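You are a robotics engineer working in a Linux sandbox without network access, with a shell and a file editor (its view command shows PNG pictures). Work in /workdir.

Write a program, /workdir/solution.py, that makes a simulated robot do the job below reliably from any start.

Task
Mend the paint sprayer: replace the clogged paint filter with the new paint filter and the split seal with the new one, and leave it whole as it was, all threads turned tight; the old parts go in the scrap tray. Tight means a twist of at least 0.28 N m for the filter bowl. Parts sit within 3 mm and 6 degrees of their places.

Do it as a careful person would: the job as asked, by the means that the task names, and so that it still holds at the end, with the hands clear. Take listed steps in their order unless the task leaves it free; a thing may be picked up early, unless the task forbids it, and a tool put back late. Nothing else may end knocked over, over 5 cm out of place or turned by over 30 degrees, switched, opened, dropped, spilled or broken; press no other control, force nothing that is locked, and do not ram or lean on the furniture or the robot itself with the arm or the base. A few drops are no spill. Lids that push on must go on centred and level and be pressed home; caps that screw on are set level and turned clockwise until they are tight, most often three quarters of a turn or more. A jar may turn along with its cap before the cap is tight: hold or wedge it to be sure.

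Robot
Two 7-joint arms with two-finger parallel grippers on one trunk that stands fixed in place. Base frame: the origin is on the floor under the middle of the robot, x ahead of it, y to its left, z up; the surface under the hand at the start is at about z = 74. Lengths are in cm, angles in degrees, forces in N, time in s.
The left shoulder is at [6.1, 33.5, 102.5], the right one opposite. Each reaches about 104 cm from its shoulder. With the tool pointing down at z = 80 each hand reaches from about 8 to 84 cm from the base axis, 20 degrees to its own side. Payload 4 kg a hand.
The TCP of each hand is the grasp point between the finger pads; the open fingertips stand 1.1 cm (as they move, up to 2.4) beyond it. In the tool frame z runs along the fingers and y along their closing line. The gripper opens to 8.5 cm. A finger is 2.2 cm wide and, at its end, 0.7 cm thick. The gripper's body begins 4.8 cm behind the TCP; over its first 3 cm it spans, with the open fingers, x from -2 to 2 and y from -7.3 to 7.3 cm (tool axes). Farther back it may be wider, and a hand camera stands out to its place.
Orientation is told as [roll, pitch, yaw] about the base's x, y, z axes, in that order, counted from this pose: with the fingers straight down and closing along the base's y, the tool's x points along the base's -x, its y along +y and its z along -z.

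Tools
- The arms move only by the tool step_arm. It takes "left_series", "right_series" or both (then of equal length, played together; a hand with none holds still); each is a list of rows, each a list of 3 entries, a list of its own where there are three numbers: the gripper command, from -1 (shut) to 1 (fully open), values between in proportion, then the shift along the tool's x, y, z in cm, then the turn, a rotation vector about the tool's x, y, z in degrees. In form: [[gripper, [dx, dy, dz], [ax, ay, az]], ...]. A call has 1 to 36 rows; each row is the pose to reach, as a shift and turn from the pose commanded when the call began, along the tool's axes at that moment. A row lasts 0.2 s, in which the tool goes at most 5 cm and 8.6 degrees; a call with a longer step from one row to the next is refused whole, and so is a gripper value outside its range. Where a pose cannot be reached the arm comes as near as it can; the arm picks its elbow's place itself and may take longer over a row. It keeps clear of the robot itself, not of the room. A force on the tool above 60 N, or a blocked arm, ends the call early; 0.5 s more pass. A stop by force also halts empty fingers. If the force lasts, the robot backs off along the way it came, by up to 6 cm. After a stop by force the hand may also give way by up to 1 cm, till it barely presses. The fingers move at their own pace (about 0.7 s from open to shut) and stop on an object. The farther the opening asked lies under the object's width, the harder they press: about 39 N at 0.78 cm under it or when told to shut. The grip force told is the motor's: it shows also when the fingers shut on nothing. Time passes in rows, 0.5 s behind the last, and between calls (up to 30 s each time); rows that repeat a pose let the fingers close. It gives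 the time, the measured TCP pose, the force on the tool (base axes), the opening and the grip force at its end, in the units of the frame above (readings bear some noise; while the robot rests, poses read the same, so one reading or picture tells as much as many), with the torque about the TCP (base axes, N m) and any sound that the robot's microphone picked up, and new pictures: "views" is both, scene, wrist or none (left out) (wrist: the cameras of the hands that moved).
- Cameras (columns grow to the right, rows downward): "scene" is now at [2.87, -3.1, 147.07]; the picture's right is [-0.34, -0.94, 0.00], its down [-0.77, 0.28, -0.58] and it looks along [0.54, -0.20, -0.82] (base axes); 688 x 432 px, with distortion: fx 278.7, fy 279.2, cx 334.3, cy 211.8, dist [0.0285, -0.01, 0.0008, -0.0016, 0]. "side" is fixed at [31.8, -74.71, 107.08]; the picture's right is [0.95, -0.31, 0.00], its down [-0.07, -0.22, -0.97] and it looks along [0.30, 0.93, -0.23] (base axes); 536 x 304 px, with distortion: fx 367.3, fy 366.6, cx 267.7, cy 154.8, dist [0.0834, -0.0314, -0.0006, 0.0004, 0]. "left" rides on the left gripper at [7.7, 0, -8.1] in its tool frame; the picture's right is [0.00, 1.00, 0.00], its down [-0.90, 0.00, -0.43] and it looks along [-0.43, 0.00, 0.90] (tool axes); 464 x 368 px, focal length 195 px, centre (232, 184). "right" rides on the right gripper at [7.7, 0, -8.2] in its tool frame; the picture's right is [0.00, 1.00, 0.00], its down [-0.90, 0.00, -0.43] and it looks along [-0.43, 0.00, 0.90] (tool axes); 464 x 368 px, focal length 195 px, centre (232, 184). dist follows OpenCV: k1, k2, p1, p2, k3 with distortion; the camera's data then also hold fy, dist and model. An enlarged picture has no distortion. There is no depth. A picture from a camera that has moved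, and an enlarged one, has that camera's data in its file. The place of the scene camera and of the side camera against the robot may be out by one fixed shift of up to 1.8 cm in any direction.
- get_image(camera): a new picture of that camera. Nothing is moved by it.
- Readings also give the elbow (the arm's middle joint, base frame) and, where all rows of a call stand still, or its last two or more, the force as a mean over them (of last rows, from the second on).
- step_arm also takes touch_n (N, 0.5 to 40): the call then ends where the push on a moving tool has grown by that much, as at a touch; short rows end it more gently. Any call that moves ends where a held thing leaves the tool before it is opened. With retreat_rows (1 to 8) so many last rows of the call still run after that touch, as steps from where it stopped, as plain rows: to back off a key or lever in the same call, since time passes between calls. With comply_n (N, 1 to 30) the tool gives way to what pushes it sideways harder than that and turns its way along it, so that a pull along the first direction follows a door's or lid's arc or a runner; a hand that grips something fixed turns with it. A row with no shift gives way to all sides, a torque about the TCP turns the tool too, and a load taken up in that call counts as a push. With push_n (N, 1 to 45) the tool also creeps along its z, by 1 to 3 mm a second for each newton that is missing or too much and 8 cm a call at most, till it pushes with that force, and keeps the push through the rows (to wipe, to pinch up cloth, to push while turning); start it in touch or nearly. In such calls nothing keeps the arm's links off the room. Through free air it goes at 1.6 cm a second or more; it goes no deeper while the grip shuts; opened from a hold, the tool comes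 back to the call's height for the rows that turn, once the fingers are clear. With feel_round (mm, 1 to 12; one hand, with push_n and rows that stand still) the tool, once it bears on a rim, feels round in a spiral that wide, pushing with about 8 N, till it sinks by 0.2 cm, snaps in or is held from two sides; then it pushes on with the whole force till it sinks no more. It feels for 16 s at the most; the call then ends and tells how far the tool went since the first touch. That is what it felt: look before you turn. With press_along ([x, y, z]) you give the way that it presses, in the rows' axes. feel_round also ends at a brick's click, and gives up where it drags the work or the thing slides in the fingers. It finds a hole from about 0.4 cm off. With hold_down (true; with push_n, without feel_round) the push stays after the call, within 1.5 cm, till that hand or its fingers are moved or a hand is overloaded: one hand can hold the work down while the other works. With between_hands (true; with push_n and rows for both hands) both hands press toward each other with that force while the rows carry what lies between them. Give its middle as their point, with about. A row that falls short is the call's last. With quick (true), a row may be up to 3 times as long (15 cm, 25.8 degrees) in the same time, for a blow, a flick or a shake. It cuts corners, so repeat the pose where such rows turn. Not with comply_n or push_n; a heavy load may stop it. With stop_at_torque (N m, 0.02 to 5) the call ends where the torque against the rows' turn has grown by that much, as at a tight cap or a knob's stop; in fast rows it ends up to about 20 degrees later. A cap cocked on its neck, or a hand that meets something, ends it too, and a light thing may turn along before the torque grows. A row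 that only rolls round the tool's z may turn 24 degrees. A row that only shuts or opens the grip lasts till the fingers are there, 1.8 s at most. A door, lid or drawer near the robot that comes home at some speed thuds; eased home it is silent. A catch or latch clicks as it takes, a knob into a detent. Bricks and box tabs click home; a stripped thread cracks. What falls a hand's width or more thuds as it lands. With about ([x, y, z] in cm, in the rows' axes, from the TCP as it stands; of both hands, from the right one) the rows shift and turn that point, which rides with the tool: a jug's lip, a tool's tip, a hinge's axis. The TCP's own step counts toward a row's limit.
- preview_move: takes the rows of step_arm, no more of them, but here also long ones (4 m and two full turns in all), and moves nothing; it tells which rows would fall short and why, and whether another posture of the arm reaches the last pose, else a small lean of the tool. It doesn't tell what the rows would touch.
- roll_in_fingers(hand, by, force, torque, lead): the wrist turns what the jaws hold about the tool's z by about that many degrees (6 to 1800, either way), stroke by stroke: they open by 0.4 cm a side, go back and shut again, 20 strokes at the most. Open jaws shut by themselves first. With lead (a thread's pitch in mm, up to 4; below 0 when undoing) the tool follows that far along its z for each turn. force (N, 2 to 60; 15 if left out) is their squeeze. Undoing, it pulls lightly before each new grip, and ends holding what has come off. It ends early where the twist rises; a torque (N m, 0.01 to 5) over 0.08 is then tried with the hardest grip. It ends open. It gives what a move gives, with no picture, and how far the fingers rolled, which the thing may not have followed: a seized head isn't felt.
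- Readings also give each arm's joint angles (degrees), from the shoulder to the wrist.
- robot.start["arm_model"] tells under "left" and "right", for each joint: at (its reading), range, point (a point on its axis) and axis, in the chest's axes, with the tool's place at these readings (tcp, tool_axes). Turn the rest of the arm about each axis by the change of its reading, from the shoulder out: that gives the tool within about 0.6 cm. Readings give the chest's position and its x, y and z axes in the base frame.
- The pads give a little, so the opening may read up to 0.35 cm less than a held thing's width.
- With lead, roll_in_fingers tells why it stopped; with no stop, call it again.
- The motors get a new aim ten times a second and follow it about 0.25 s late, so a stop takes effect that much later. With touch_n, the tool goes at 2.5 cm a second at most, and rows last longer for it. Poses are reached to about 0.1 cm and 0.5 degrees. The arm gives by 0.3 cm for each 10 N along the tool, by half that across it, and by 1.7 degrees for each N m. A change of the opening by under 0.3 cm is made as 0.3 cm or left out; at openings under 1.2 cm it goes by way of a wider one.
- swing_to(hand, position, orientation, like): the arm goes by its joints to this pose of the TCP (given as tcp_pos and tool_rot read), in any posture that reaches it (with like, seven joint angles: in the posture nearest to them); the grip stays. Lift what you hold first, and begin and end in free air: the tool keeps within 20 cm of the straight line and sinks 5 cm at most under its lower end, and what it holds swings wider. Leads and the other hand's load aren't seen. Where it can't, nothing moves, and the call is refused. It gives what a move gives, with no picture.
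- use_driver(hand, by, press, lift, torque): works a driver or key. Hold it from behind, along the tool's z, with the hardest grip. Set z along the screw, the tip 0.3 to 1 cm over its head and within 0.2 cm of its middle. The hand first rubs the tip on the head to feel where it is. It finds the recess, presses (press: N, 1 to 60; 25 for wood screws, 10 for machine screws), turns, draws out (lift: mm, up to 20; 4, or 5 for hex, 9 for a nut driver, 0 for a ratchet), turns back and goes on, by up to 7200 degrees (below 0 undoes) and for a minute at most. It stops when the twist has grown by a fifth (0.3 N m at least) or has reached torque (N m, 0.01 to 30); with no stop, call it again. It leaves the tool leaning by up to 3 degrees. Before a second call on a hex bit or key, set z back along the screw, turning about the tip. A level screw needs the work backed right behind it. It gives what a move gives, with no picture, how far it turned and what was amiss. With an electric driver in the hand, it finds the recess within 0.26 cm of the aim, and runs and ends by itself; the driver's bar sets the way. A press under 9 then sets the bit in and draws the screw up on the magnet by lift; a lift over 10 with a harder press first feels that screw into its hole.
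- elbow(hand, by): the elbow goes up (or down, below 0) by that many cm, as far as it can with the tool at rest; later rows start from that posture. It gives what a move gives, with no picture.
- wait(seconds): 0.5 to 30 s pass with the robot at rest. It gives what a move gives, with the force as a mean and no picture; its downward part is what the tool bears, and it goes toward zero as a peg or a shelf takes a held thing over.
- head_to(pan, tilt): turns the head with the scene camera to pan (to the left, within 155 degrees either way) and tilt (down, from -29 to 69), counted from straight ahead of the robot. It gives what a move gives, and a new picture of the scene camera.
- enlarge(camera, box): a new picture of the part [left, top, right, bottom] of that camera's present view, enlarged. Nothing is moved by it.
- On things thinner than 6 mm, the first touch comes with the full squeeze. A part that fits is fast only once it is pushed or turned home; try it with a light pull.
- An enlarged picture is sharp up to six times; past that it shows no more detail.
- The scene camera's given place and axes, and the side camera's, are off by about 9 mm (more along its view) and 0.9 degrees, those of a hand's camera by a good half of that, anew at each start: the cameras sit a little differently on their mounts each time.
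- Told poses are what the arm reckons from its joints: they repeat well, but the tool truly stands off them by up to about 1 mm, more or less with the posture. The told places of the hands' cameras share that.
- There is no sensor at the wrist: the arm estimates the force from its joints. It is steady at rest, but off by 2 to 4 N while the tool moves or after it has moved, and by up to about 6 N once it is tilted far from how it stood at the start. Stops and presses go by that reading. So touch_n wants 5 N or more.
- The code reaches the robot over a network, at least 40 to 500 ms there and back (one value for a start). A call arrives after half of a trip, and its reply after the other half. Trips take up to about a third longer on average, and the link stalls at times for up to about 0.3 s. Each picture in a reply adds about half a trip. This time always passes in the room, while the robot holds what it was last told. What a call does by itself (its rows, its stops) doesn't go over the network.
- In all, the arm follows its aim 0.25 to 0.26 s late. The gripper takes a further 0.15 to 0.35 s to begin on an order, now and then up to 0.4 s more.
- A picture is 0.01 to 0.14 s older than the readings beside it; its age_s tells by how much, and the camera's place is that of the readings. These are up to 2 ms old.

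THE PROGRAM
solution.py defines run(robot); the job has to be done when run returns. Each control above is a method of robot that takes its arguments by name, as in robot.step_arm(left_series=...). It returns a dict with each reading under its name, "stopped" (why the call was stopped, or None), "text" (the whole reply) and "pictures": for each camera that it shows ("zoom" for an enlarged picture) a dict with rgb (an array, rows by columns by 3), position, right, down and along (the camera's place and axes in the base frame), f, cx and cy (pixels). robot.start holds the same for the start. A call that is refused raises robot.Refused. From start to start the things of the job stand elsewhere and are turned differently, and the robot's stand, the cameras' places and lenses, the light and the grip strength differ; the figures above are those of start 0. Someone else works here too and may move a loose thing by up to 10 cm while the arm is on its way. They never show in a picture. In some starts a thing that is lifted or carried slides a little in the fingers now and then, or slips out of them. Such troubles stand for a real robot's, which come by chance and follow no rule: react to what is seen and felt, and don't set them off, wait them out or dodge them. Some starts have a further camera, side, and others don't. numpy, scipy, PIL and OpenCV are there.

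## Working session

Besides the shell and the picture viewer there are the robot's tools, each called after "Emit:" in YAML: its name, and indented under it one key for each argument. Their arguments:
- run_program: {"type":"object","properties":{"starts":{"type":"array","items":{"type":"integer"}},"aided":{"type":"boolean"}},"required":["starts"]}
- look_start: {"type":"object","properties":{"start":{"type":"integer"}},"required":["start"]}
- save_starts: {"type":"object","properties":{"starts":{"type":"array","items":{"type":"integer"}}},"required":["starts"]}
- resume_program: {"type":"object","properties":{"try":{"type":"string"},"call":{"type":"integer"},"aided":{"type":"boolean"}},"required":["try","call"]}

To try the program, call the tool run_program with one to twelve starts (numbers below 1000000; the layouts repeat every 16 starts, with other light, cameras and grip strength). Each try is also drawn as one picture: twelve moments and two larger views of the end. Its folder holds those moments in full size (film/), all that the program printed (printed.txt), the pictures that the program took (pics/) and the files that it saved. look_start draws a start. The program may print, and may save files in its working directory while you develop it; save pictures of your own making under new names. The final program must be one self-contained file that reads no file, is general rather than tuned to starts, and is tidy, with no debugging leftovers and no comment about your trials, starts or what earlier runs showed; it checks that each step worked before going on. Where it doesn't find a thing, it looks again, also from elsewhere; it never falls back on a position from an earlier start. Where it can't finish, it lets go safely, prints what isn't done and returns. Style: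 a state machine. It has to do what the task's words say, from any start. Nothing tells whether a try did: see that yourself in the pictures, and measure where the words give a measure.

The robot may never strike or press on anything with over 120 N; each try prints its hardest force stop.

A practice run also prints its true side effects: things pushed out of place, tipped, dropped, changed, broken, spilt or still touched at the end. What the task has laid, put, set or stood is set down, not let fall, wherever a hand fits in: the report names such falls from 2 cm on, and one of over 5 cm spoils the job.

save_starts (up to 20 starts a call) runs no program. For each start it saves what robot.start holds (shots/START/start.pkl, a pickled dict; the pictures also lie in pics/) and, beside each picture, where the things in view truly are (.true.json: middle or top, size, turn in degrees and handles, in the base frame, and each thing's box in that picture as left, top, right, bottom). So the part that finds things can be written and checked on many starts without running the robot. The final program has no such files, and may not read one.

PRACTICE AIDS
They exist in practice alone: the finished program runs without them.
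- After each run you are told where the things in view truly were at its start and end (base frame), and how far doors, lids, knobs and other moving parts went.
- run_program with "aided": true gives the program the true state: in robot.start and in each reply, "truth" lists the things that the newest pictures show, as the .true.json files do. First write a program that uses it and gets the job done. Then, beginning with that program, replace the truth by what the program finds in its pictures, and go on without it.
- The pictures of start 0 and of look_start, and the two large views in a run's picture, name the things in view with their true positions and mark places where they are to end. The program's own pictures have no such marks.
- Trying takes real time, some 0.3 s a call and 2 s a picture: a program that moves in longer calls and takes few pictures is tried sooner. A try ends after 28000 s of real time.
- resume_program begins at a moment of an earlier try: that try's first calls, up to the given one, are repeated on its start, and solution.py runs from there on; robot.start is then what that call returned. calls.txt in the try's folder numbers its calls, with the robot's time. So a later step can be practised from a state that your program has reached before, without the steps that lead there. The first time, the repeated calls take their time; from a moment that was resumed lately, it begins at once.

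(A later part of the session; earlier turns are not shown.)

```bash
cd /workdir && cat src/60_work.py
```

```text
# ---------------------------------------------------------------- looking round

class Looker:
    """Brings the cameras to where they are needed, and finds things with them."""

    def __init__(self, robot):
        self.robot = robot
        self.bench = Bench()
        self.planner = Planner(self.bench)
        self.arms = [Arm(robot, "right"), Arm(robot, "left")]
        self.bench.claim([arm.pose.p for arm in self.arms])
        self.early_views = []

    def park(self, arm):
        if np.linalg.norm(arm.pose.p - arm.rest.p) > 1.5:
            arm.go(self.planner.route(arm, arm.rest))
        arm.unwind()

    def travel(self, arm, goal):
        for other in self.arms:
            if other is not arm:
                self.park(other)
        arm.go(self.planner.route(arm, goal))
        arm.check_hold()

    def views(self, point, radius, count=3, whole=False, slope=0.0):
        """Pictures of the space round a point, each from another side."""
        arms = [arm for arm in self.arms if arm.load is not None] or self.arms
        eyes = self.planner.eyes_over(point, radius, (0, 0.3, 0.55))
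        marks = rim(point, UP, 0.4 * radius, 6)[0]
        solids = [solid for solid in self.bench.solids() if solid.top() > point[2] + 1 and solid.distance(point) > 0]
        costs = [4 * np.mean(~in_sight(eye, marks, solids, 1.5))
                 + 2 * abs(flat_distance(eye, point) / (eye - point)[2] - slope) for eye in eyes]
        options = [(cost, arm, pose, k) for arm in arms
                   for cost, pose, k in self.planner.viewpoints(arm, point, radius, eyes)]
        for _ in range(count if options else 0):
            _, arm, pose, k = min(options, key=lambda o: o[0] + costs[o[3]] + self.planner.effort(o[1], o[2]))
            costs = [cost + 0.15 * max(35 - angle_between(eye - point, eyes[k] - point), 0)
                     for cost, eye in zip(costs, eyes)]
            self.travel(arm, pose)
            view = arm.look(None if whole else ball(point, radius))
            view.aim, view.span = point, radius + (7.0 if whole else 0.0)
            yield view

    def overviews(self):
        """Pictures that together cover the bench."""
        for x, y in ((6, -6), (-8, -4), (14, -14), (-4, 16), (14, 4), (-4, -22), (8, 28)):
            yield from self.views(self.bench.sprayer.to_world([x, y, 2.0]), 15.0, 1, whole=True)

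    def see(self, view, guesses, loose=True):
        """The part at the guess that the picture bears out best, or None."""
        fits = []
        for guess in guesses:
            if guess.name == "old seal" and self.bench.at_home(guess):
                foot, share = measure_neck(view, self.bench.sprayer.p, True)
                seal = self.bench.home(guess.name, foot)
                fits.append((seal, min(share + 0.2, 2 * cracks_of(view, seal))))
            else:
                part, share = measure_part(view, guess, loose)
                if part.name == "old seal" and self.bench.on_neck(part):
                    share = min(share, 2 * cracks_of(view, part))
                fits.append((part, share))
        part, share = max(fits, key=lambda fit: fit[1], default=(None, 0))
        if part is not None: log('see',part.name,part.centre,part.axis,round(share,2),len(fits),'truth',_tr(part.name))
        return part if share > (0.55 if loose else 0.4) else None

    def guesses(self, view, name):
        """Where in a picture a part may be: on the neck, on the peg, or where something like it has turned up."""
        bench = self.bench
        fixed = [bench.home(name)]
        if name == "bowl":
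            fixed.append(fixed[0].placed(fixed[0].centre + UP * (THREAD_LENGTH + 0.4)))
            fixed += spot_standing_bowl(view, bench.gearbox_top(), 5.0)
        if name == "new seal":
            fixed.append(seal_at(name, bench.block.p + UP * (PEG_SHOULDER + SEAL_THICKNESS / 2)))
        fixed = [guess for guess in fixed if flat_distance(guess.centre, view.aim) < view.span]
        spotted = [guess for guess in spot_part(view, name, view.aim, view.span)
                   if min(solid.distance(guess.centre + UP * 0.9) for solid in bench.solids()) > 0]
        if name == "bowl":
            return [guess for guess in fixed + spotted if shading_of(view, guess) > 0.4]
        if name != "new filter":
            spotted = [guess for guess in spotted if bench.in_tray(guess.centre)
                       or all(measure_part(early, guess, True)[1] < 0.55 for early in self.early_views)]
        return fixed + spotted

    def locate(self, name):
        """Looks for a missing part, where it may be and then all over the bench; tells whether it was found."""
        bench = self.bench
        places = [at_height(place, BENCH_Z + 2) for place in bench.missing[name]]
        near = [self.views(place, 11.0, 2) for k, place in enumerate(places)
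                if all(flat_distance(place, other) > 6 for other in places[:k])]
        if name == "bowl":
            near.append(self.views(bench.gearbox_top() + UP * BOWL_LENGTH / 2, 9.0, 1))
        for view in itertools.chain(*near, self.overviews()):
            guess = self.see(view, self.guesses(view, name))
            for close in () if guess is None else self.close_views(guess, 2):
                part = self.see(close, [guess] + self.guesses(close, name))
                if part is not None and (name != "bowl" or shading_of(close, part) > 0.5):
                    bench.record(part, close.pose.p)
                    if bench.askew(bench.parts[name]):
                        bench.record(fit_part(list(self.close_views(part, 3)), part, outline_for(part),
                                              [0.6, 0.6, 0.6, 10.0, 10.0], (0.4, 0.2, 0.1, 0.05))[0])
                    return True
        return False

    def close_views(self, part, count):
        return self.views(part.centre, part.length / 2 + 3.0, count, slope=0.45)

    def locate_tray(self, guess):
        """Measures the tray, near a guess or wherever it stands, and finds the old parts that should lie in it."""
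        bench = self.bench
        scrap = [name for name in OLD_PARTS if name in bench.parts and bench.in_tray(bench.parts[name].centre)]
        for guess in itertools.chain([guess], map(spot_tray, self.overviews())):
            for view in () if guess is None else self.views(guess.p + UP * 2, 11.0, 2):
                tray = find_tray(view)
                if tray is not None:
                    bench.tray = tray
                    bench.claim(Box("tray", tray, *TRAY_BOX).surface(20.0))
                    for name in scrap:
                        part = self.see(view, [spot for spot in spot_part(view, name, tray.p, TRAY_HALF)
                                               if bench.in_tray(spot.centre)])
                        if part is None:
                            bench.doubt(name, tray.p)
                        else:
                            bench.record(part, view.pose.p)
                    return
        raise Setback("the scrap tray does not show")

    def free_places(self, name):
        """(cost, place) for clear spots for a part, away from the front edge and from where the work goes on."""
        bench, solids = self.bench, self.bench.solids(["bench"])
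        shun = [bench.sprayer.p, bench.tray.p] + [part.centre for part in bench.without(name).parts.values()]
        found = []
        for x, y in ((-2, 14), (6, -14), (-4, 4), (8, 22)):
            centre = bench.sprayer.to_world([x, y, 0.0])
            for view in self.views(centre, 15.0, 1, whole=True):
                places, room = plain_room(view, centre, 26.0, solids)
                places, room = places[::3, ::3].reshape(-1, 3), room[::3, ::3].ravel()
                for solid in solids:
                    room = np.minimum(room, np.min([solid.distance(places + UP * h) for h in (0.5, 5.0)], axis=0))
                near = np.min([np.linalg.norm((places - point)[:, :2], axis=1) for point in shun], axis=0)
                behind = places[:, 0] - bench.front
                cost = (np.maximum(6.0 - room, 0) + 0.3 * np.maximum(17.0 - near, 0)
                        + 0.12 * np.linalg.norm(places - bench.sprayer.p, axis=1)
                        + 0.15 * np.maximum(bench.outside(places), 0) + 0.4 * np.maximum(20.0 - behind, 0))
                usable = (room > 3.8) & (behind > 0) & (bench.outside(places) < 12.0)
                found += zip(cost[usable], places[usable])
            if sum(cost < 7.0 for cost, _ in found) > 3:
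                break
        chosen = []
        for cost, place in sorted(found, key=lambda entry: entry[0]):
            if len(chosen) < 20 and all(flat_distance(place, other) > 3.0 for _, other in chosen):
                chosen.append((cost, place))
        if not chosen:
            raise Setback("no clear spot shows on the bench")
        log('places',[(round(float(c),1),p[:2].round().tolist()) for c,p in chosen])
        return chosen


def first_found(finder, views):
    """What the finder makes of the first view in which it finds anything, or None."""
    return next((found for found in map(finder, views) if found is not None), None)


# ---------------------------------------------------------------- handwork

class Worker(Looker):
    """Taking, fitting and setting down, with whichever arm suits."""

    def __init__(self, robot):
        super().__init__(robot)
        self.handled = None         # the part that a hand is on its way to, or busy with

    def reach_for(self, name, targets, rises=(HOVER, HOVER), grips=None):
        """Brings an open hand round a part, in a grip that suits one of the targets.

        Gives the arm, and the part in its frame."""
        self.handled, bench = name, self.bench
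        task = self.arms, bench.parts[name], grips or GRIPS[name], targets, rises
        plan, room = self.planner.best_grip(*task), 2.4 if name == "bowl" and not grips else FINGER_ROOM
        if plan is None and grips:
            plan, room = Planner(bench, cramped=True).best_grip(*task), TIGHT_ROOM
        if plan is None:
            self.handled = next((other for other in bench.movable() if other != name
                                 and Planner(bench.without(other)).best_grip(*task)), name)
            raise (Setback if grips and self.handled == name else Awkward)(f"no hand fits round the {name}")
        arm, load, pose, part = plan
        arm.set_opening(width_of(load) + room)
        self.travel(arm, pose.shifted(way_out(pose) * HOVER))
        view = arm.look(np.concatenate([ball(part.end(end), part.radius + 1.2) for end in (1, -1)]))
        seen = self.see(view, [part], loose=False)
        if seen is None or flat_distance(seen.centre, part.centre) > 0.8:
            raise Setback(f"the {name} is not where it was")
        seen = seen.placed(at_height(seen.centre, part.centre[2]), part.axis if part.axis[2] > 0.5 else seen.axis)
        bench.parts[name] = seen
        pose = aligned(pose, load, seen)
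        arm.settle(pose.shifted(way_out(pose) * HOVER), 0.05)
        if arm.feel(-way_out(pose) * HOVER, 9.0, 0.5):
            bench.snags.append(pose)
            raise Setback(f"the hand met something on its way to the {name}")
        arm.settle(pose, 0.05)
        return arm, load

    def take(self, name, targets, rise=HOVER, grips=None):
        """Picks a part up; gives the arm. rise is how high it will have to hover at the target."""
        arm, load = self.reach_for(name, targets, (HOVER, rise), grips)
        if fingertip(2 * load.radius) - load.centre[2] < SEAL_THICKNESS / 2 and "seal" in name:
            arm.set_opening(2 * load.radius + 0.7)
            arm.feel(-UP * 0.8, 5.0, 0.1)
            load = load_for(load, 0, SEAL_THICKNESS / 2)
        arm.set_opening(width_of(load) - SQUEEZE)
        arm.load = load
        arm.check_hold()
        self.lift(arm, HOVER)
        return arm

    def lift(self, arm, rise):
        if arm.feel(UP * 1.5, 15.0, 0.3):
            arm.check_hold()
            raise Setback(f"the {arm.load.name} does not come free")
        self.bench.parts.pop(arm.load.name, None)
        arm.shift(UP * (rise - 1.5), 1.5)
        arm.check_hold()

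    def hover_over(self, arm, targets, rise=HOVER):
        """Carries the load to above the best of the targets; gives the pose that has it there."""
        _, pose, _ = self.planner.best_pose(arm, arm.load, targets, rise)
        if pose is None:
            raise Setback(f"the hand cannot bring the {arm.load.name} to its place")
        self.travel(arm, pose.shifted(UP * rise))
        return pose

    def lower(self, arm, pose, beyond):
        """Goes straight down to the pose, gently, till a touch; gives how far above the pose that was."""
        gap = arm.pose.p[2] - pose.p[2]
        if gap < 1.6 or not arm.feel(-UP * (gap - 1.3), 7.0, 0.45):
            arm.settle(pose.shifted(UP * 1.3))
            if not arm.feel(-UP * (1.3 + beyond), 6.0, 0.12):
                raise Setback(f"nothing bears the {arm.load.name}")
        arm.check_hold()
        return arm.pose.p[2] - pose.p[2]

    def release(self, arm):
        load, arm.load = arm.load, None
        self.bench.record(load.carried(arm.pose))
        arm.set_opening(width_of(load) + FINGER_ROOM)
        arm.shift(way_out(arm.pose) * HOVER, 1.0)

    def confirm(self, arm, name):
        """Looks at a part that the hand has just left."""
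        part = self.bench.parts[name]
        view = arm.look(np.concatenate([ball(part.end(end), part.radius + 1.4) for end in (1, -1)]))
        seen = self.see(view, [part])
        if seen is None:
            self.bench.doubt(name)
        else:
            self.bench.record(seen, view.pose.p)
        self.handled = None

    def rest_places(self, part, or_lying=False):
        """(cost, target) for a part on clear spots of the bench, from where it can be taken up again."""
        places = self.free_places(part.name)
        height = SEAL_RELEASE if "seal" in part.name else part.length / 2
        standing = [(cost, part.placed(place + UP * height)) for cost, place in places]
        targets = self.planner.handy(self.arms, standing, GRIPS[part.name])
        if or_lying and "seal" not in part.name:
            is_bowl = part.name == "bowl"
            extra, height, grips = (25, BOWL_LYING, TIPPING_GRIPS) if is_bowl else (0, part.radius, GRIPS[part.name])
            lying = [(cost + extra, part.placed(place + UP * height, turn(UP * heading)[:, 0]))
                     for cost, place in places[::2] for heading in range(0, 360, 30)]
            targets += self.planner.handy(self.arms, lying, grips)
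        return targets

    def put_aside(self, arm, targets):
        """Sets the load down at one of the targets on the bench."""
        name = arm.load.name
        for _ in range(3):
            pose = self.hover_over(arm, targets)
            taken = arm.load.carried(pose)
            if self.measure_load(arm) is not None:
                pose = aligned(pose, arm.load, taken)
                arm.settle(pose.shifted(UP * HOVER), 0.1)
            if self.lower(arm, pose, 2.5) < 1.0 or name != "bowl":
                self.release(arm)
                self.confirm(arm, name)
                return
            targets = [(cost, target) for cost, target in targets if flat_distance(target.centre, taken.centre) > 2.0]
            arm.shift(UP * HOVER, 1.0)
        raise Setback(f"the {name} met something before it was down")

    def fit(self, arm, rise, tolerance):
        """Lowers the load on to the neck till it is at its depth."""
        name = arm.load.name
        short = UP * (THREAD_LENGTH if name == "bowl" else 0.0)

        def target_at(foot):
            return self.bench.home(name, foot + short)

        pose = self.hover_over(arm, [(0, target_at(self.bench.sprayer.p))], rise)
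        for along, across in FIT_NUDGES:
            self.stand_aside(arm, pose.shifted(UP * rise))
            foot = self.sight(arm)
            way = unit(at_height(arm.pose.R[:, 0], 0))
            pose = aligned(pose, arm.load, target_at(foot + tolerance * (along * way + across * np.cross(UP, way))))
            arm.settle(pose.shifted(UP * rise), 0.05)
            gap = self.lower(arm, pose, 0.9)
            log('fit gap',name,round(gap,2),'foot',foot,'nudge',along,across)
            if 0.3 < gap < 1.6:
                arm.feel_round(4)
                arm.check_hold()
                gap = arm.pose.p[2] - pose.p[2]
                log('after feel_round',round(gap,2),arm.pose.p-pose.p,arm.force)
            if gap < 0.35:
                return
            self.lift(arm, max(rise - gap, 1.6))
        raise Setback(f"the {name} does not go home")

    def stand_aside(self, arm, hover):
        """Steps back from above the neck till the load no longer hides it from the camera."""
        away = unit(at_height(self.bench.sprayer.p - arm.eye(hover), 0))
        marks = rim(self.bench.neck(NECK_TOP), UP, 1.5, 12)[0]
        body = body_of(arm.opening, arm.load)

        def cost(pose):
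            hidden = ~in_sight(arm.eye(pose), marks, hand_boxes(pose, arm.opening) + [arm.load.carried(pose)])
            return (10 * hidden.mean() + arm.strain(pose) + 0.3 * self.planner.risk([pose], body)
                    + 0.1 * np.linalg.norm(pose.p - hover.p))

        pose = min((hover.shifted(away * back + UP * up) for back in range(5) for up in (0, 1.5)), key=cost)
        arm.go(straight(arm.pose, pose, 1.5))
        arm.check_hold()

    def measure_load(self, arm, *others):
        """Measures how the load sits in the fingers; gives the picture, which covers the other points too, or None."""
        load = arm.load.carried(arm.pose)
        view = arm.look(np.concatenate([*(ball(load.end(end), load.radius + 0.7) for end in (1, -1)), *others]),
                        past_load=False)
        load = self.see(view, [arm.load.carried(view.tool)])
        if load is None:
            return None
        arm.load = load.carried(view.tool.inverse())
        view.blockers.append(load)
        return view

    def sight(self, arm):
        """Measures the load in the fingers and, in the same picture, the neck; gives the neck's foot."""
        bench, load = self.bench, arm.load
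        view = self.measure_load(arm, ball(bench.neck(NECK_SEAT), 2.8))
        if view is None:
            raise Setback(f"the {load.name} does not show in the fingers")
        if load.name == "bowl":
            view.blockers.append(bench.home("new filter"))
            seal, share = measure_part(view, bench.home("new seal"), False)
            foot = at_height(seal.centre, BENCH_Z)
        else:
            foot, share = measure_neck(view, bench.sprayer.p, load.name == "new filter")
        log('sight',load.name,arm.load.centre,arm.load.axis,'neck',foot,round(share,2))
        return foot if share > 0.45 and flat_distance(foot, bench.sprayer.p) < 0.6 else bench.sprayer.p

    def free_hand(self, arm):
        """Gets a hand out of whatever it was doing: what it holds is set down, or let go where it is fast."""
        arm.follow([arm.pose])
        if arm.holding() and not arm.feel(UP * 1.5, 15.0, 0.3):
            self.bench.parts.pop(arm.load.name, None)
            try:
                self.put_aside(arm, self.rest_places(arm.load, or_lying=True))
            except Setback:
                self.lower_till_borne(arm)
        self.let_go(arm)
        try:
            self.park(arm)
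        except Setback:
            arm.follow(self.planner.climb(arm, arm.pose, body_of(arm.opening)))
            arm.shift(UP * max(arm.rest.p[2] - arm.pose.p[2], 0.5))
            arm.swing_to_rest()

    def lower_till_borne(self, arm):
        if arm.holding():
            arm.feel(UP * (BENCH_Z - arm.pose.p[2]), 7.0, 0.45)

    def let_go(self, arm):
        """Opens the fingers, and has what they were holding looked for again."""
        if arm.load is not None:
            self.bench.doubt(arm.load.name, arm.load.carried(arm.pose).centre)
            width, arm.load = width_of(arm.load), None
            arm.set_opening(width + FINGER_ROOM)
```

```bash
cd /workdir && cat src/70_job.py; cat dev_drop.py x_bowl3.py x_all.py; cat rep.py
```

```text
# ---------------------------------------------------------------- the job

class Job(Worker):
    """The state machine. Each state is a method that checks its own result and names the next state."""

    def __init__(self, robot):
        super().__init__(robot)
        self.gearbox = self.ring = self.rough_tray = None
        self.charted = False
        self.tight = True
        self.tries = collections.Counter()

    def run(self, state="survey"):
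        while state != "end":
            self.tries[state] += 1
            if self.tries[state] > MORE_TRIES.get(state, STEP_TRIES):
                state = "give_up"
            log('STATE',state); _snap(self,state)
            try:
                state = getattr(self, state)()
            except (Setback, self.robot.Refused) as setback:
                print(f"{state}: {setback}")
                state = "end" if state == "give_up" else "bring_out" if isinstance(setback, Awkward) else "recover"
        undone = [text for _, text in self.open_steps()]
        print("Not done: " + "; ".join(undone) + "." if undone else "The sprayer is mended.")

    def open_steps(self):
        """(state, what is amiss) for all that is still to do, in order."""
        if not self.charted:
            return [("survey", "the sprayer and its parts were not found")]
        bench = self.bench

        def scrapped(name):
            return name in bench.parts and bench.in_tray(bench.parts[name].centre)

        def fitted(name):
            return name in bench.parts and bench.at_home(bench.parts[name])

        steps = [(scrapped("old filter"), "scrap_filter", "the clogged filter is not in the tray"),
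                 (scrapped("old seal"), "scrap_seal", "the split seal is not in the tray"),
                 (fitted("new seal"), "fit_seal", "the new seal is not fitted"),
                 (fitted("new filter"), "fit_filter", "the new filter is not fitted"),
                 ("bowl" in bench.parts and bench.on_neck(bench.parts["bowl"]), "put_on_bowl", "the bowl is not on"),
                 (self.tight, "tighten_bowl", "the bowl is not tight")]
        return [(state, text) for done, state, text in steps if not done]

    # -- choosing the next step

    def decide(self):
        bench = self.bench
        if not self.charted:
            return "survey"
        if bench.missing:
            return "find_part"
        if self.handled is not None:
            return "look_over"
        if any(name not in bench.parts for name in ("bowl", "new seal", "new filter")):
            return "give_up"
        if bench.parts["bowl"].axis[2] < 0.99 and not bench.on_neck(bench.parts["bowl"]):
            self.handled = "bowl"
            return "bring_out"
        hopeless = [state for name, state in zip(OLD_PARTS, ("scrap_filter", "scrap_seal")) if name not in bench.parts
                    or self.tries[state] >= STEP_TRIES and not bench.on_neck(bench.parts[name])]
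        steps = [state for state, _ in self.open_steps() if state not in hopeless]
        if bench.on_neck(bench.parts["bowl"]) and ("fit_seal" in steps or "fit_filter" in steps):
            return "take_off_bowl"
        return steps[0] if steps else "inspect"

    def recover(self):
        """Frees the hands, and has the part that was being handled looked for again."""
        for arm in sorted(self.arms, key=lambda arm: arm.load is None):
            self.free_hand(arm)
        if self.handled is not None:
            self.bench.doubt(self.handled)
        return "decide"

    def look_over(self):
        """After a setback, has what a falling part may have struck looked for again."""
        bench = self.bench
        covered = "bowl" in bench.parts and bench.on_neck(bench.parts["bowl"])
        for name, part in list(bench.parts.items()):
            safe = "seal" in name or bench.in_tray(part.centre) or covered and bench.on_neck(part)
            if name != self.handled and not safe:
                bench.doubt(name)
        self.handled = None
        self.locate_tray(bench.tray)
        return "decide"

    def bring_out(self):
        """Moves a part that has fallen, or is in the way, to a clear spot."""
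        part = self.bench.parts[self.handled]
        if self.bench.on_neck(part):
            return "scrap_filter" if part.name == "old filter" else "recover"
        targets = self.rest_places(part, or_lying=True)
        self.put_aside(self.take(part.name, targets, grips=SPARE_GRIPS[part.name.split()[-1]]), targets)
        return "decide"

    def find_part(self):
        name = next(iter(self.bench.missing))
        if not self.locate(name):
            print(f"The {name} does not show anywhere.")
            del self.bench.missing[name]
        return "decide"

    def give_up(self):
        """Lets go of what is held on whatever lies under it, and takes the hands away."""
        for arm in self.arms:
            self.lower_till_borne(arm)
            self.let_go(arm)
        for arm in self.arms:
            self.free_hand(arm)
        return "end"

    # -- getting to know the bench

    def survey(self):
        """Finds the sprayer and the new seal roughly, with the head's camera."""
        for arm in self.arms:
            self.park(arm)
        for pan, tilt in (self.robot.start["head pan, tilt"], (0, 52), (25, 50), (-25, 50), (50, 50), (-50, 50)):
            scene = View(self.robot.head_to(pan=pan, tilt=tilt)["pictures"]["scene"])
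            for gearbox, _ in spot_gearboxes(scene)[:3]:
                level = at_height(gearbox, BENCH_Z + PEG_SHOULDER + SEAL_THICKNESS / 2)
                close = View(enlarged(self.robot, "scene", scene, rim(level, UP, 33.0, 8)[0]))
                for ring in spot_rings(close, "new seal", level, 33.0):
                    if np.hypot(*ring.centre[:2]) < FARTHEST:
                        self.gearbox, self.ring, self.rough_tray = gearbox, ring.centre, spot_tray(scene)
                        self.bench.clear_ground()
                        self.bench.claim(np.concatenate([ball(gearbox, 5.0), ball(ring.centre, 3.0)]))
                        return "calibrate"
        raise Setback("the sprayer and the new seal do not show")

    def calibrate(self):
        """Measures how each hand's camera sits on its mount, from views of the new seal."""
        for arm in self.arms[::-1]:
            views, marks, centre, worst = [], [], self.ring, np.inf
            for pose in self.planner.calibration_poses(arm, centre):
                self.travel(arm, pose)
                view = arm.look(ball(centre, 5.0 if views else 8.0))
                for guess in spot_rings(view, "new seal", centre, 3.0 if views else 6.0)[:1]:
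                    seal, share = fit_part([view], guess, ring_edge, [1] * 5, (0.3, 0.15, 0.07, 0.04))
                    if share > 0.5:
                        views.append(view)
                        marks.append(view.project(seal.centre))
                        arm.mount, centre, worst = solve_mount(views, marks, self.ring)
            if len(views) < 4 or worst > 0.2:
                arm.mount = np.zeros(6)
                raise Setback(f"the views of the {arm.side} camera do not agree")
            arm.mount, centre = refine_mount(views, arm.mount, centre)
            log('mount',arm.side,arm.mount,centre,len(views),round(worst,3))
            self.ring = at_height(centre, self.ring[2])
        return "chart"

    def chart(self):
        """Measures where everything stands."""
        bench = self.bench
        block = first_found(lambda view: find_block(view, self.ring), self.views(self.ring, 11.0))
        between = at_height(self.gearbox + 6.0 * unit(self.ring - self.gearbox), BENCH_Z + 12.0)
        sprayer = first_found(find_sprayer, self.views(between, 13.0, 4))
        if sprayer is None or block is None:
            raise Setback("the sprayer or the seal's block does not show")
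        bench.sprayer, bench.block = sprayer, block
        bench.parts = {name: bench.home(name) for name in ("bowl", *OLD_PARTS)}
        bench.parts["new seal"] = seal_at("new seal", self.ring)
        bench.clear_ground()
        bench.claim(np.concatenate([solid.surface(20.0) for solid in bench.solids(["bench"])]))
        self.locate_tray(self.rough_tray)
        bench.front = bench.ground[:, 0].min()
        self.early_views = list(itertools.islice(self.overviews(), 4))
        spot = first_found(lambda view: self.see(view, spot_new_filter(view)), self.early_views)
        bench.doubt("new filter")
        if spot is not None:
            bench.doubt("new filter", spot.centre)
            bench.claim(ball(spot.centre, 2.0))
        self.charted = True
        return "decide"

    # -- the steps

    def take_off_bowl(self):
        bench = self.bench
        targets = self.rest_places(bench.parts["bowl"])
        raised = bench.parts["bowl"].centre[2] - bench.home("bowl").centre[2]
        arm, load = self.reach_for("bowl", targets, (BOWL_RISE, HOVER))
        self.tight = False
        self.unscrew(arm, max(raised - 0.2, 0) / THREAD_LENGTH * THREAD_DEGREES)
        arm.load = load
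        self.lift(arm, BOWL_RISE - 1.0)
        self.put_aside(arm, targets)
        return "decide"

    def unscrew(self, arm, undone):
        """Undoes the bowl, already undone by so many degrees, till it follows a light pull."""
        may_be_free = undone > THREAD_DEGREES / 2
        for _ in range(8):
            if may_be_free:
                arm.set_opening(2 * CAP_RADIUS - SQUEEZE)
                pose = arm.pose
                if not arm.feel(UP * 1.2, 12.0, 0.15):
                    return
                log('still fast',arm.pose.p-pose.p,arm.force)
                arm.go([pose])
            rolled, stop = arm.roll_part(-max(THREAD_DEGREES + 40 - undone, 120))
            undone += rolled
            may_be_free = undone > THREAD_DEGREES or bool(stop)
        arm.set_opening(FULL_OPENING)
        raise Setback("the bowl does not come off its thread")

    def scrap_filter(self):
        return self.scrap("old filter")

    def scrap_seal(self):
        return self.scrap("old seal")

    def scrap(self, name):
        arm = self.take(name, self.tray_places(name))
        pose = self.hover_over(arm, self.tray_places(name))
        tray, share = fit_level_box(arm.look(), "red", self.bench.tray, TRAY_BOX, 0.2, (0.8, 0.4, 0.2))
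        log('tray',round(share,2),round(flat_distance(tray.p, self.bench.tray.p),2))
        if share < 0.68 or flat_distance(tray.p, self.bench.tray.p) > 0.8:
            self.locate_tray(self.bench.tray)
            pose = self.hover_over(arm, self.tray_places(name))
        self.lower(arm, pose, 2.5)
        self.release(arm)
        self.handled = None
        self.locate_tray(self.bench.tray)
        return "decide"

    def tray_places(self, name):
        """(cost, target) for an old part in the tray: the filter lies along a wall if a hand can lay it so."""
        tray, places = self.bench.tray, []
        for side in range(0, 360, 90):
            frame = Pose(tray.p + UP * TRAY_FLOOR, tray.R @ turn(UP * side))
            if name == "old filter":
                places += [(0, filter_at(name, frame.to_world([-1.6, y, FILTER_RADIUS]), frame.R[:, 0]))
                           for y in (-1.3, 1.3)]
                places.append((25, filter_at(name, frame.to_world([2.0, 2.0, FILTER_LENGTH / 2]))))
            else:
                places += [(0, seal_at(name, frame.to_world([3.0, y, SEAL_RELEASE - TRAY_FLOOR]))) for y in (-1, 0, 1)]
        others = [part for part in self.bench.parts.values() if part.name != name]
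        gaps = [min(other.distance(target.surface(1.0)).min() for other in others) for _, target in places]
        return [(cost + 2 * max(2.0 - gap, 0), target) for (cost, target), gap in zip(places, gaps) if gap > 0.4]

    def fit_seal(self):
        return self.fit_new("new seal", 0.09)

    def fit_filter(self):
        return self.fit_new("new filter", 0.16)

    def fit_new(self, name, tolerance):
        bench = self.bench
        arm = self.take(name, [(0, bench.home(name))])
        self.fit(arm, HOVER, tolerance)
        self.release(arm)
        self.confirm(arm, name)
        if name in bench.parts and bench.at_home(bench.parts[name]):
            bench.parts[name] = bench.home(name)
        return "decide"

    def put_on_bowl(self):
        arm = self.take("bowl", [(0, self.bench.home("bowl", self.bench.neck(THREAD_LENGTH)))], BOWL_RISE)
        self.fit(arm, BOWL_RISE, 0.2)
        self.bench.parts["bowl"], arm.load = arm.load.carried(arm.pose), None
        return self.screw_down(arm)

    def tighten_bowl(self):
        arm, _ = self.reach_for("bowl", [(0, self.bench.home("bowl"))])
        return self.screw_down(arm)

    def screw_down(self, arm):
        """Turns the bowl till it bears the torque without turning, and looks whether it has come down to its place."""
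        bench, turned, held = self.bench, 0.0, False
        while not held and turned < 2 * THREAD_DEGREES:
            rolled, stop = arm.roll_part(1800, torque=TIGHT_TORQUE if turned < 1.3 * THREAD_DEGREES else LEAST_TORQUE)
            turned += max(rolled, 100)
            held = "twist" in stop and rolled < 15
        bench.parts["bowl"] = bench.home("bowl")
        arm.set_opening(FULL_OPENING)
        arm.shift(UP * HOVER, 1.0)
        self.confirm(arm, "bowl")
        if "bowl" in bench.parts and not bench.at_home(bench.parts["bowl"]):
            print("The bowl has not come down on its thread.")
            return "take_off_bowl"
        self.tight = held
        return "decide"

    def inspect(self):
        """A last look into the tray; then the hands go to rest."""
        self.locate_tray(self.bench.tray)
        if self.bench.missing:
            return "decide"
        for arm in self.arms:
            self.park(arm)
        return "end"


def run(robot):
    Job(robot).run()

# ===== dev: lets go of parts on purpose
DROPS=[]   # (name, nth carry, fraction or None for random, lean)
STOP_AFTER_LOCATE=False
_seen=collections.Counter()
_tv=Looker.travel
def travel(self,arm,goal):
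    if arm.load is not None and np.linalg.norm(goal.p-arm.pose.p)>5:
        name=arm.load.name; _seen[name]+=1
        for n,k,frac,lean in DROPS:
            if (n,k)==(name,_seen[name]):
                rng=np.random.default_rng(int(abs(sum(DEV.robot.start['left_joint angles'])*10))+len(n))
                for other in self.arms:
                    if other is not arm: self.park(other)
                poses=self.planner.route(arm,goal)
                f=rng.uniform(0.15,0.95) if frac is None else frac
                k=max(int(f*len(poses)),1)
                if k>4: arm.go(poses[:k-4]); poses=poses[k-4:]; k=4
                poses=poses[:k+3]
                if lean:
                    arm.go(poses[:k]); w=turn(UP*rng.uniform(0,360))[0]*lean
                    arm.go(straight(arm.pose,Pose(arm.pose.p+UP*1.0,turn(w)@arm.pose.R))); poses=[arm.pose]*3; k=1
                s=arm.pose; wide=(width_of(arm.load)+0.6)/FULL_OPENING*2-1
                rows=[[arm.grip if i<k-2 else wide,s.to_local(p.p).tolist(),turn_of(s.R.T@p.R).tolist()] for i,p in enumerate(poses)]
                arm.read(arm.robot.step_arm(**{arm.side+'_series':rows+rows[-1:]*2},views='none'))
                arm.follow([arm.pose],hold=3)
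                log('DROPPED',name,round(f,2),arm.load.carried(poses[min(k-1,len(poses)-1)]).centre)
                raise Setback('dev drop')
    _tv(self,arm,goal)
Looker.travel=travel
_loc=Looker.locate
def locate(self,name):
    r=_loc(self,name); log('LOCATED',name,r,self.bench.parts[name].centre if r else '',self.bench.parts[name].axis if r else '','truth',_tr(name))
    if STOP_AFTER_LOCATE and _seen: raise SystemExit
    return r
Looker.locate=locate
_run=run
_pob=Job.put_on_bowl
_once=[]
def put_on_bowl(self):
    if not _once and not DROPS: _once.append(1); DROPS.append(('bowl',_seen['bowl']+1,None,0))
    return _pob(self)
Job.put_on_bowl=put_on_bowl
def run(robot):
    if int(abs(sum(robot.start['right_joint angles'])*10))%2: DROPS.append(('bowl',1,None,0))
    _run(robot)
_run=run
_pob=Job.put_on_bowl
_once=[]
def put_on_bowl(self):
    if not _once: _once.append(1); DROPS.append(('bowl',_seen['bowl']+1,None,0))
    return _pob(self)
Job.put_on_bowl=put_on_bowl
def run(robot):
    for n in ('bowl','old filter','old seal','new seal','new filter'): DROPS.append((n,1,None,0))
    _run(robot)
import sys,glob,re
for d in sorted(glob.glob(f'/workdir/runs/{sys.argv[1]}_start*'),key=lambda d:int(d.split('start')[-1])):
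    print('==',d.split('/')[-1]); last=None
    for l in open(d+'/log.txt'):
        if re.search(sys.argv[2] if len(sys.argv)>2 else r'DROPPED|PRINT|Traceback|Error|STATE bring_out',l) and 'dev drop' not in l or 'LOCATED' in l and ('False' in l or last and last in l):
            print('  ',l.rstrip()[:190]); m=re.search(r'DROPPED ([a-z ]+) \d',l); last=m[1] if m else None if 'LOCATED' in l else last
```

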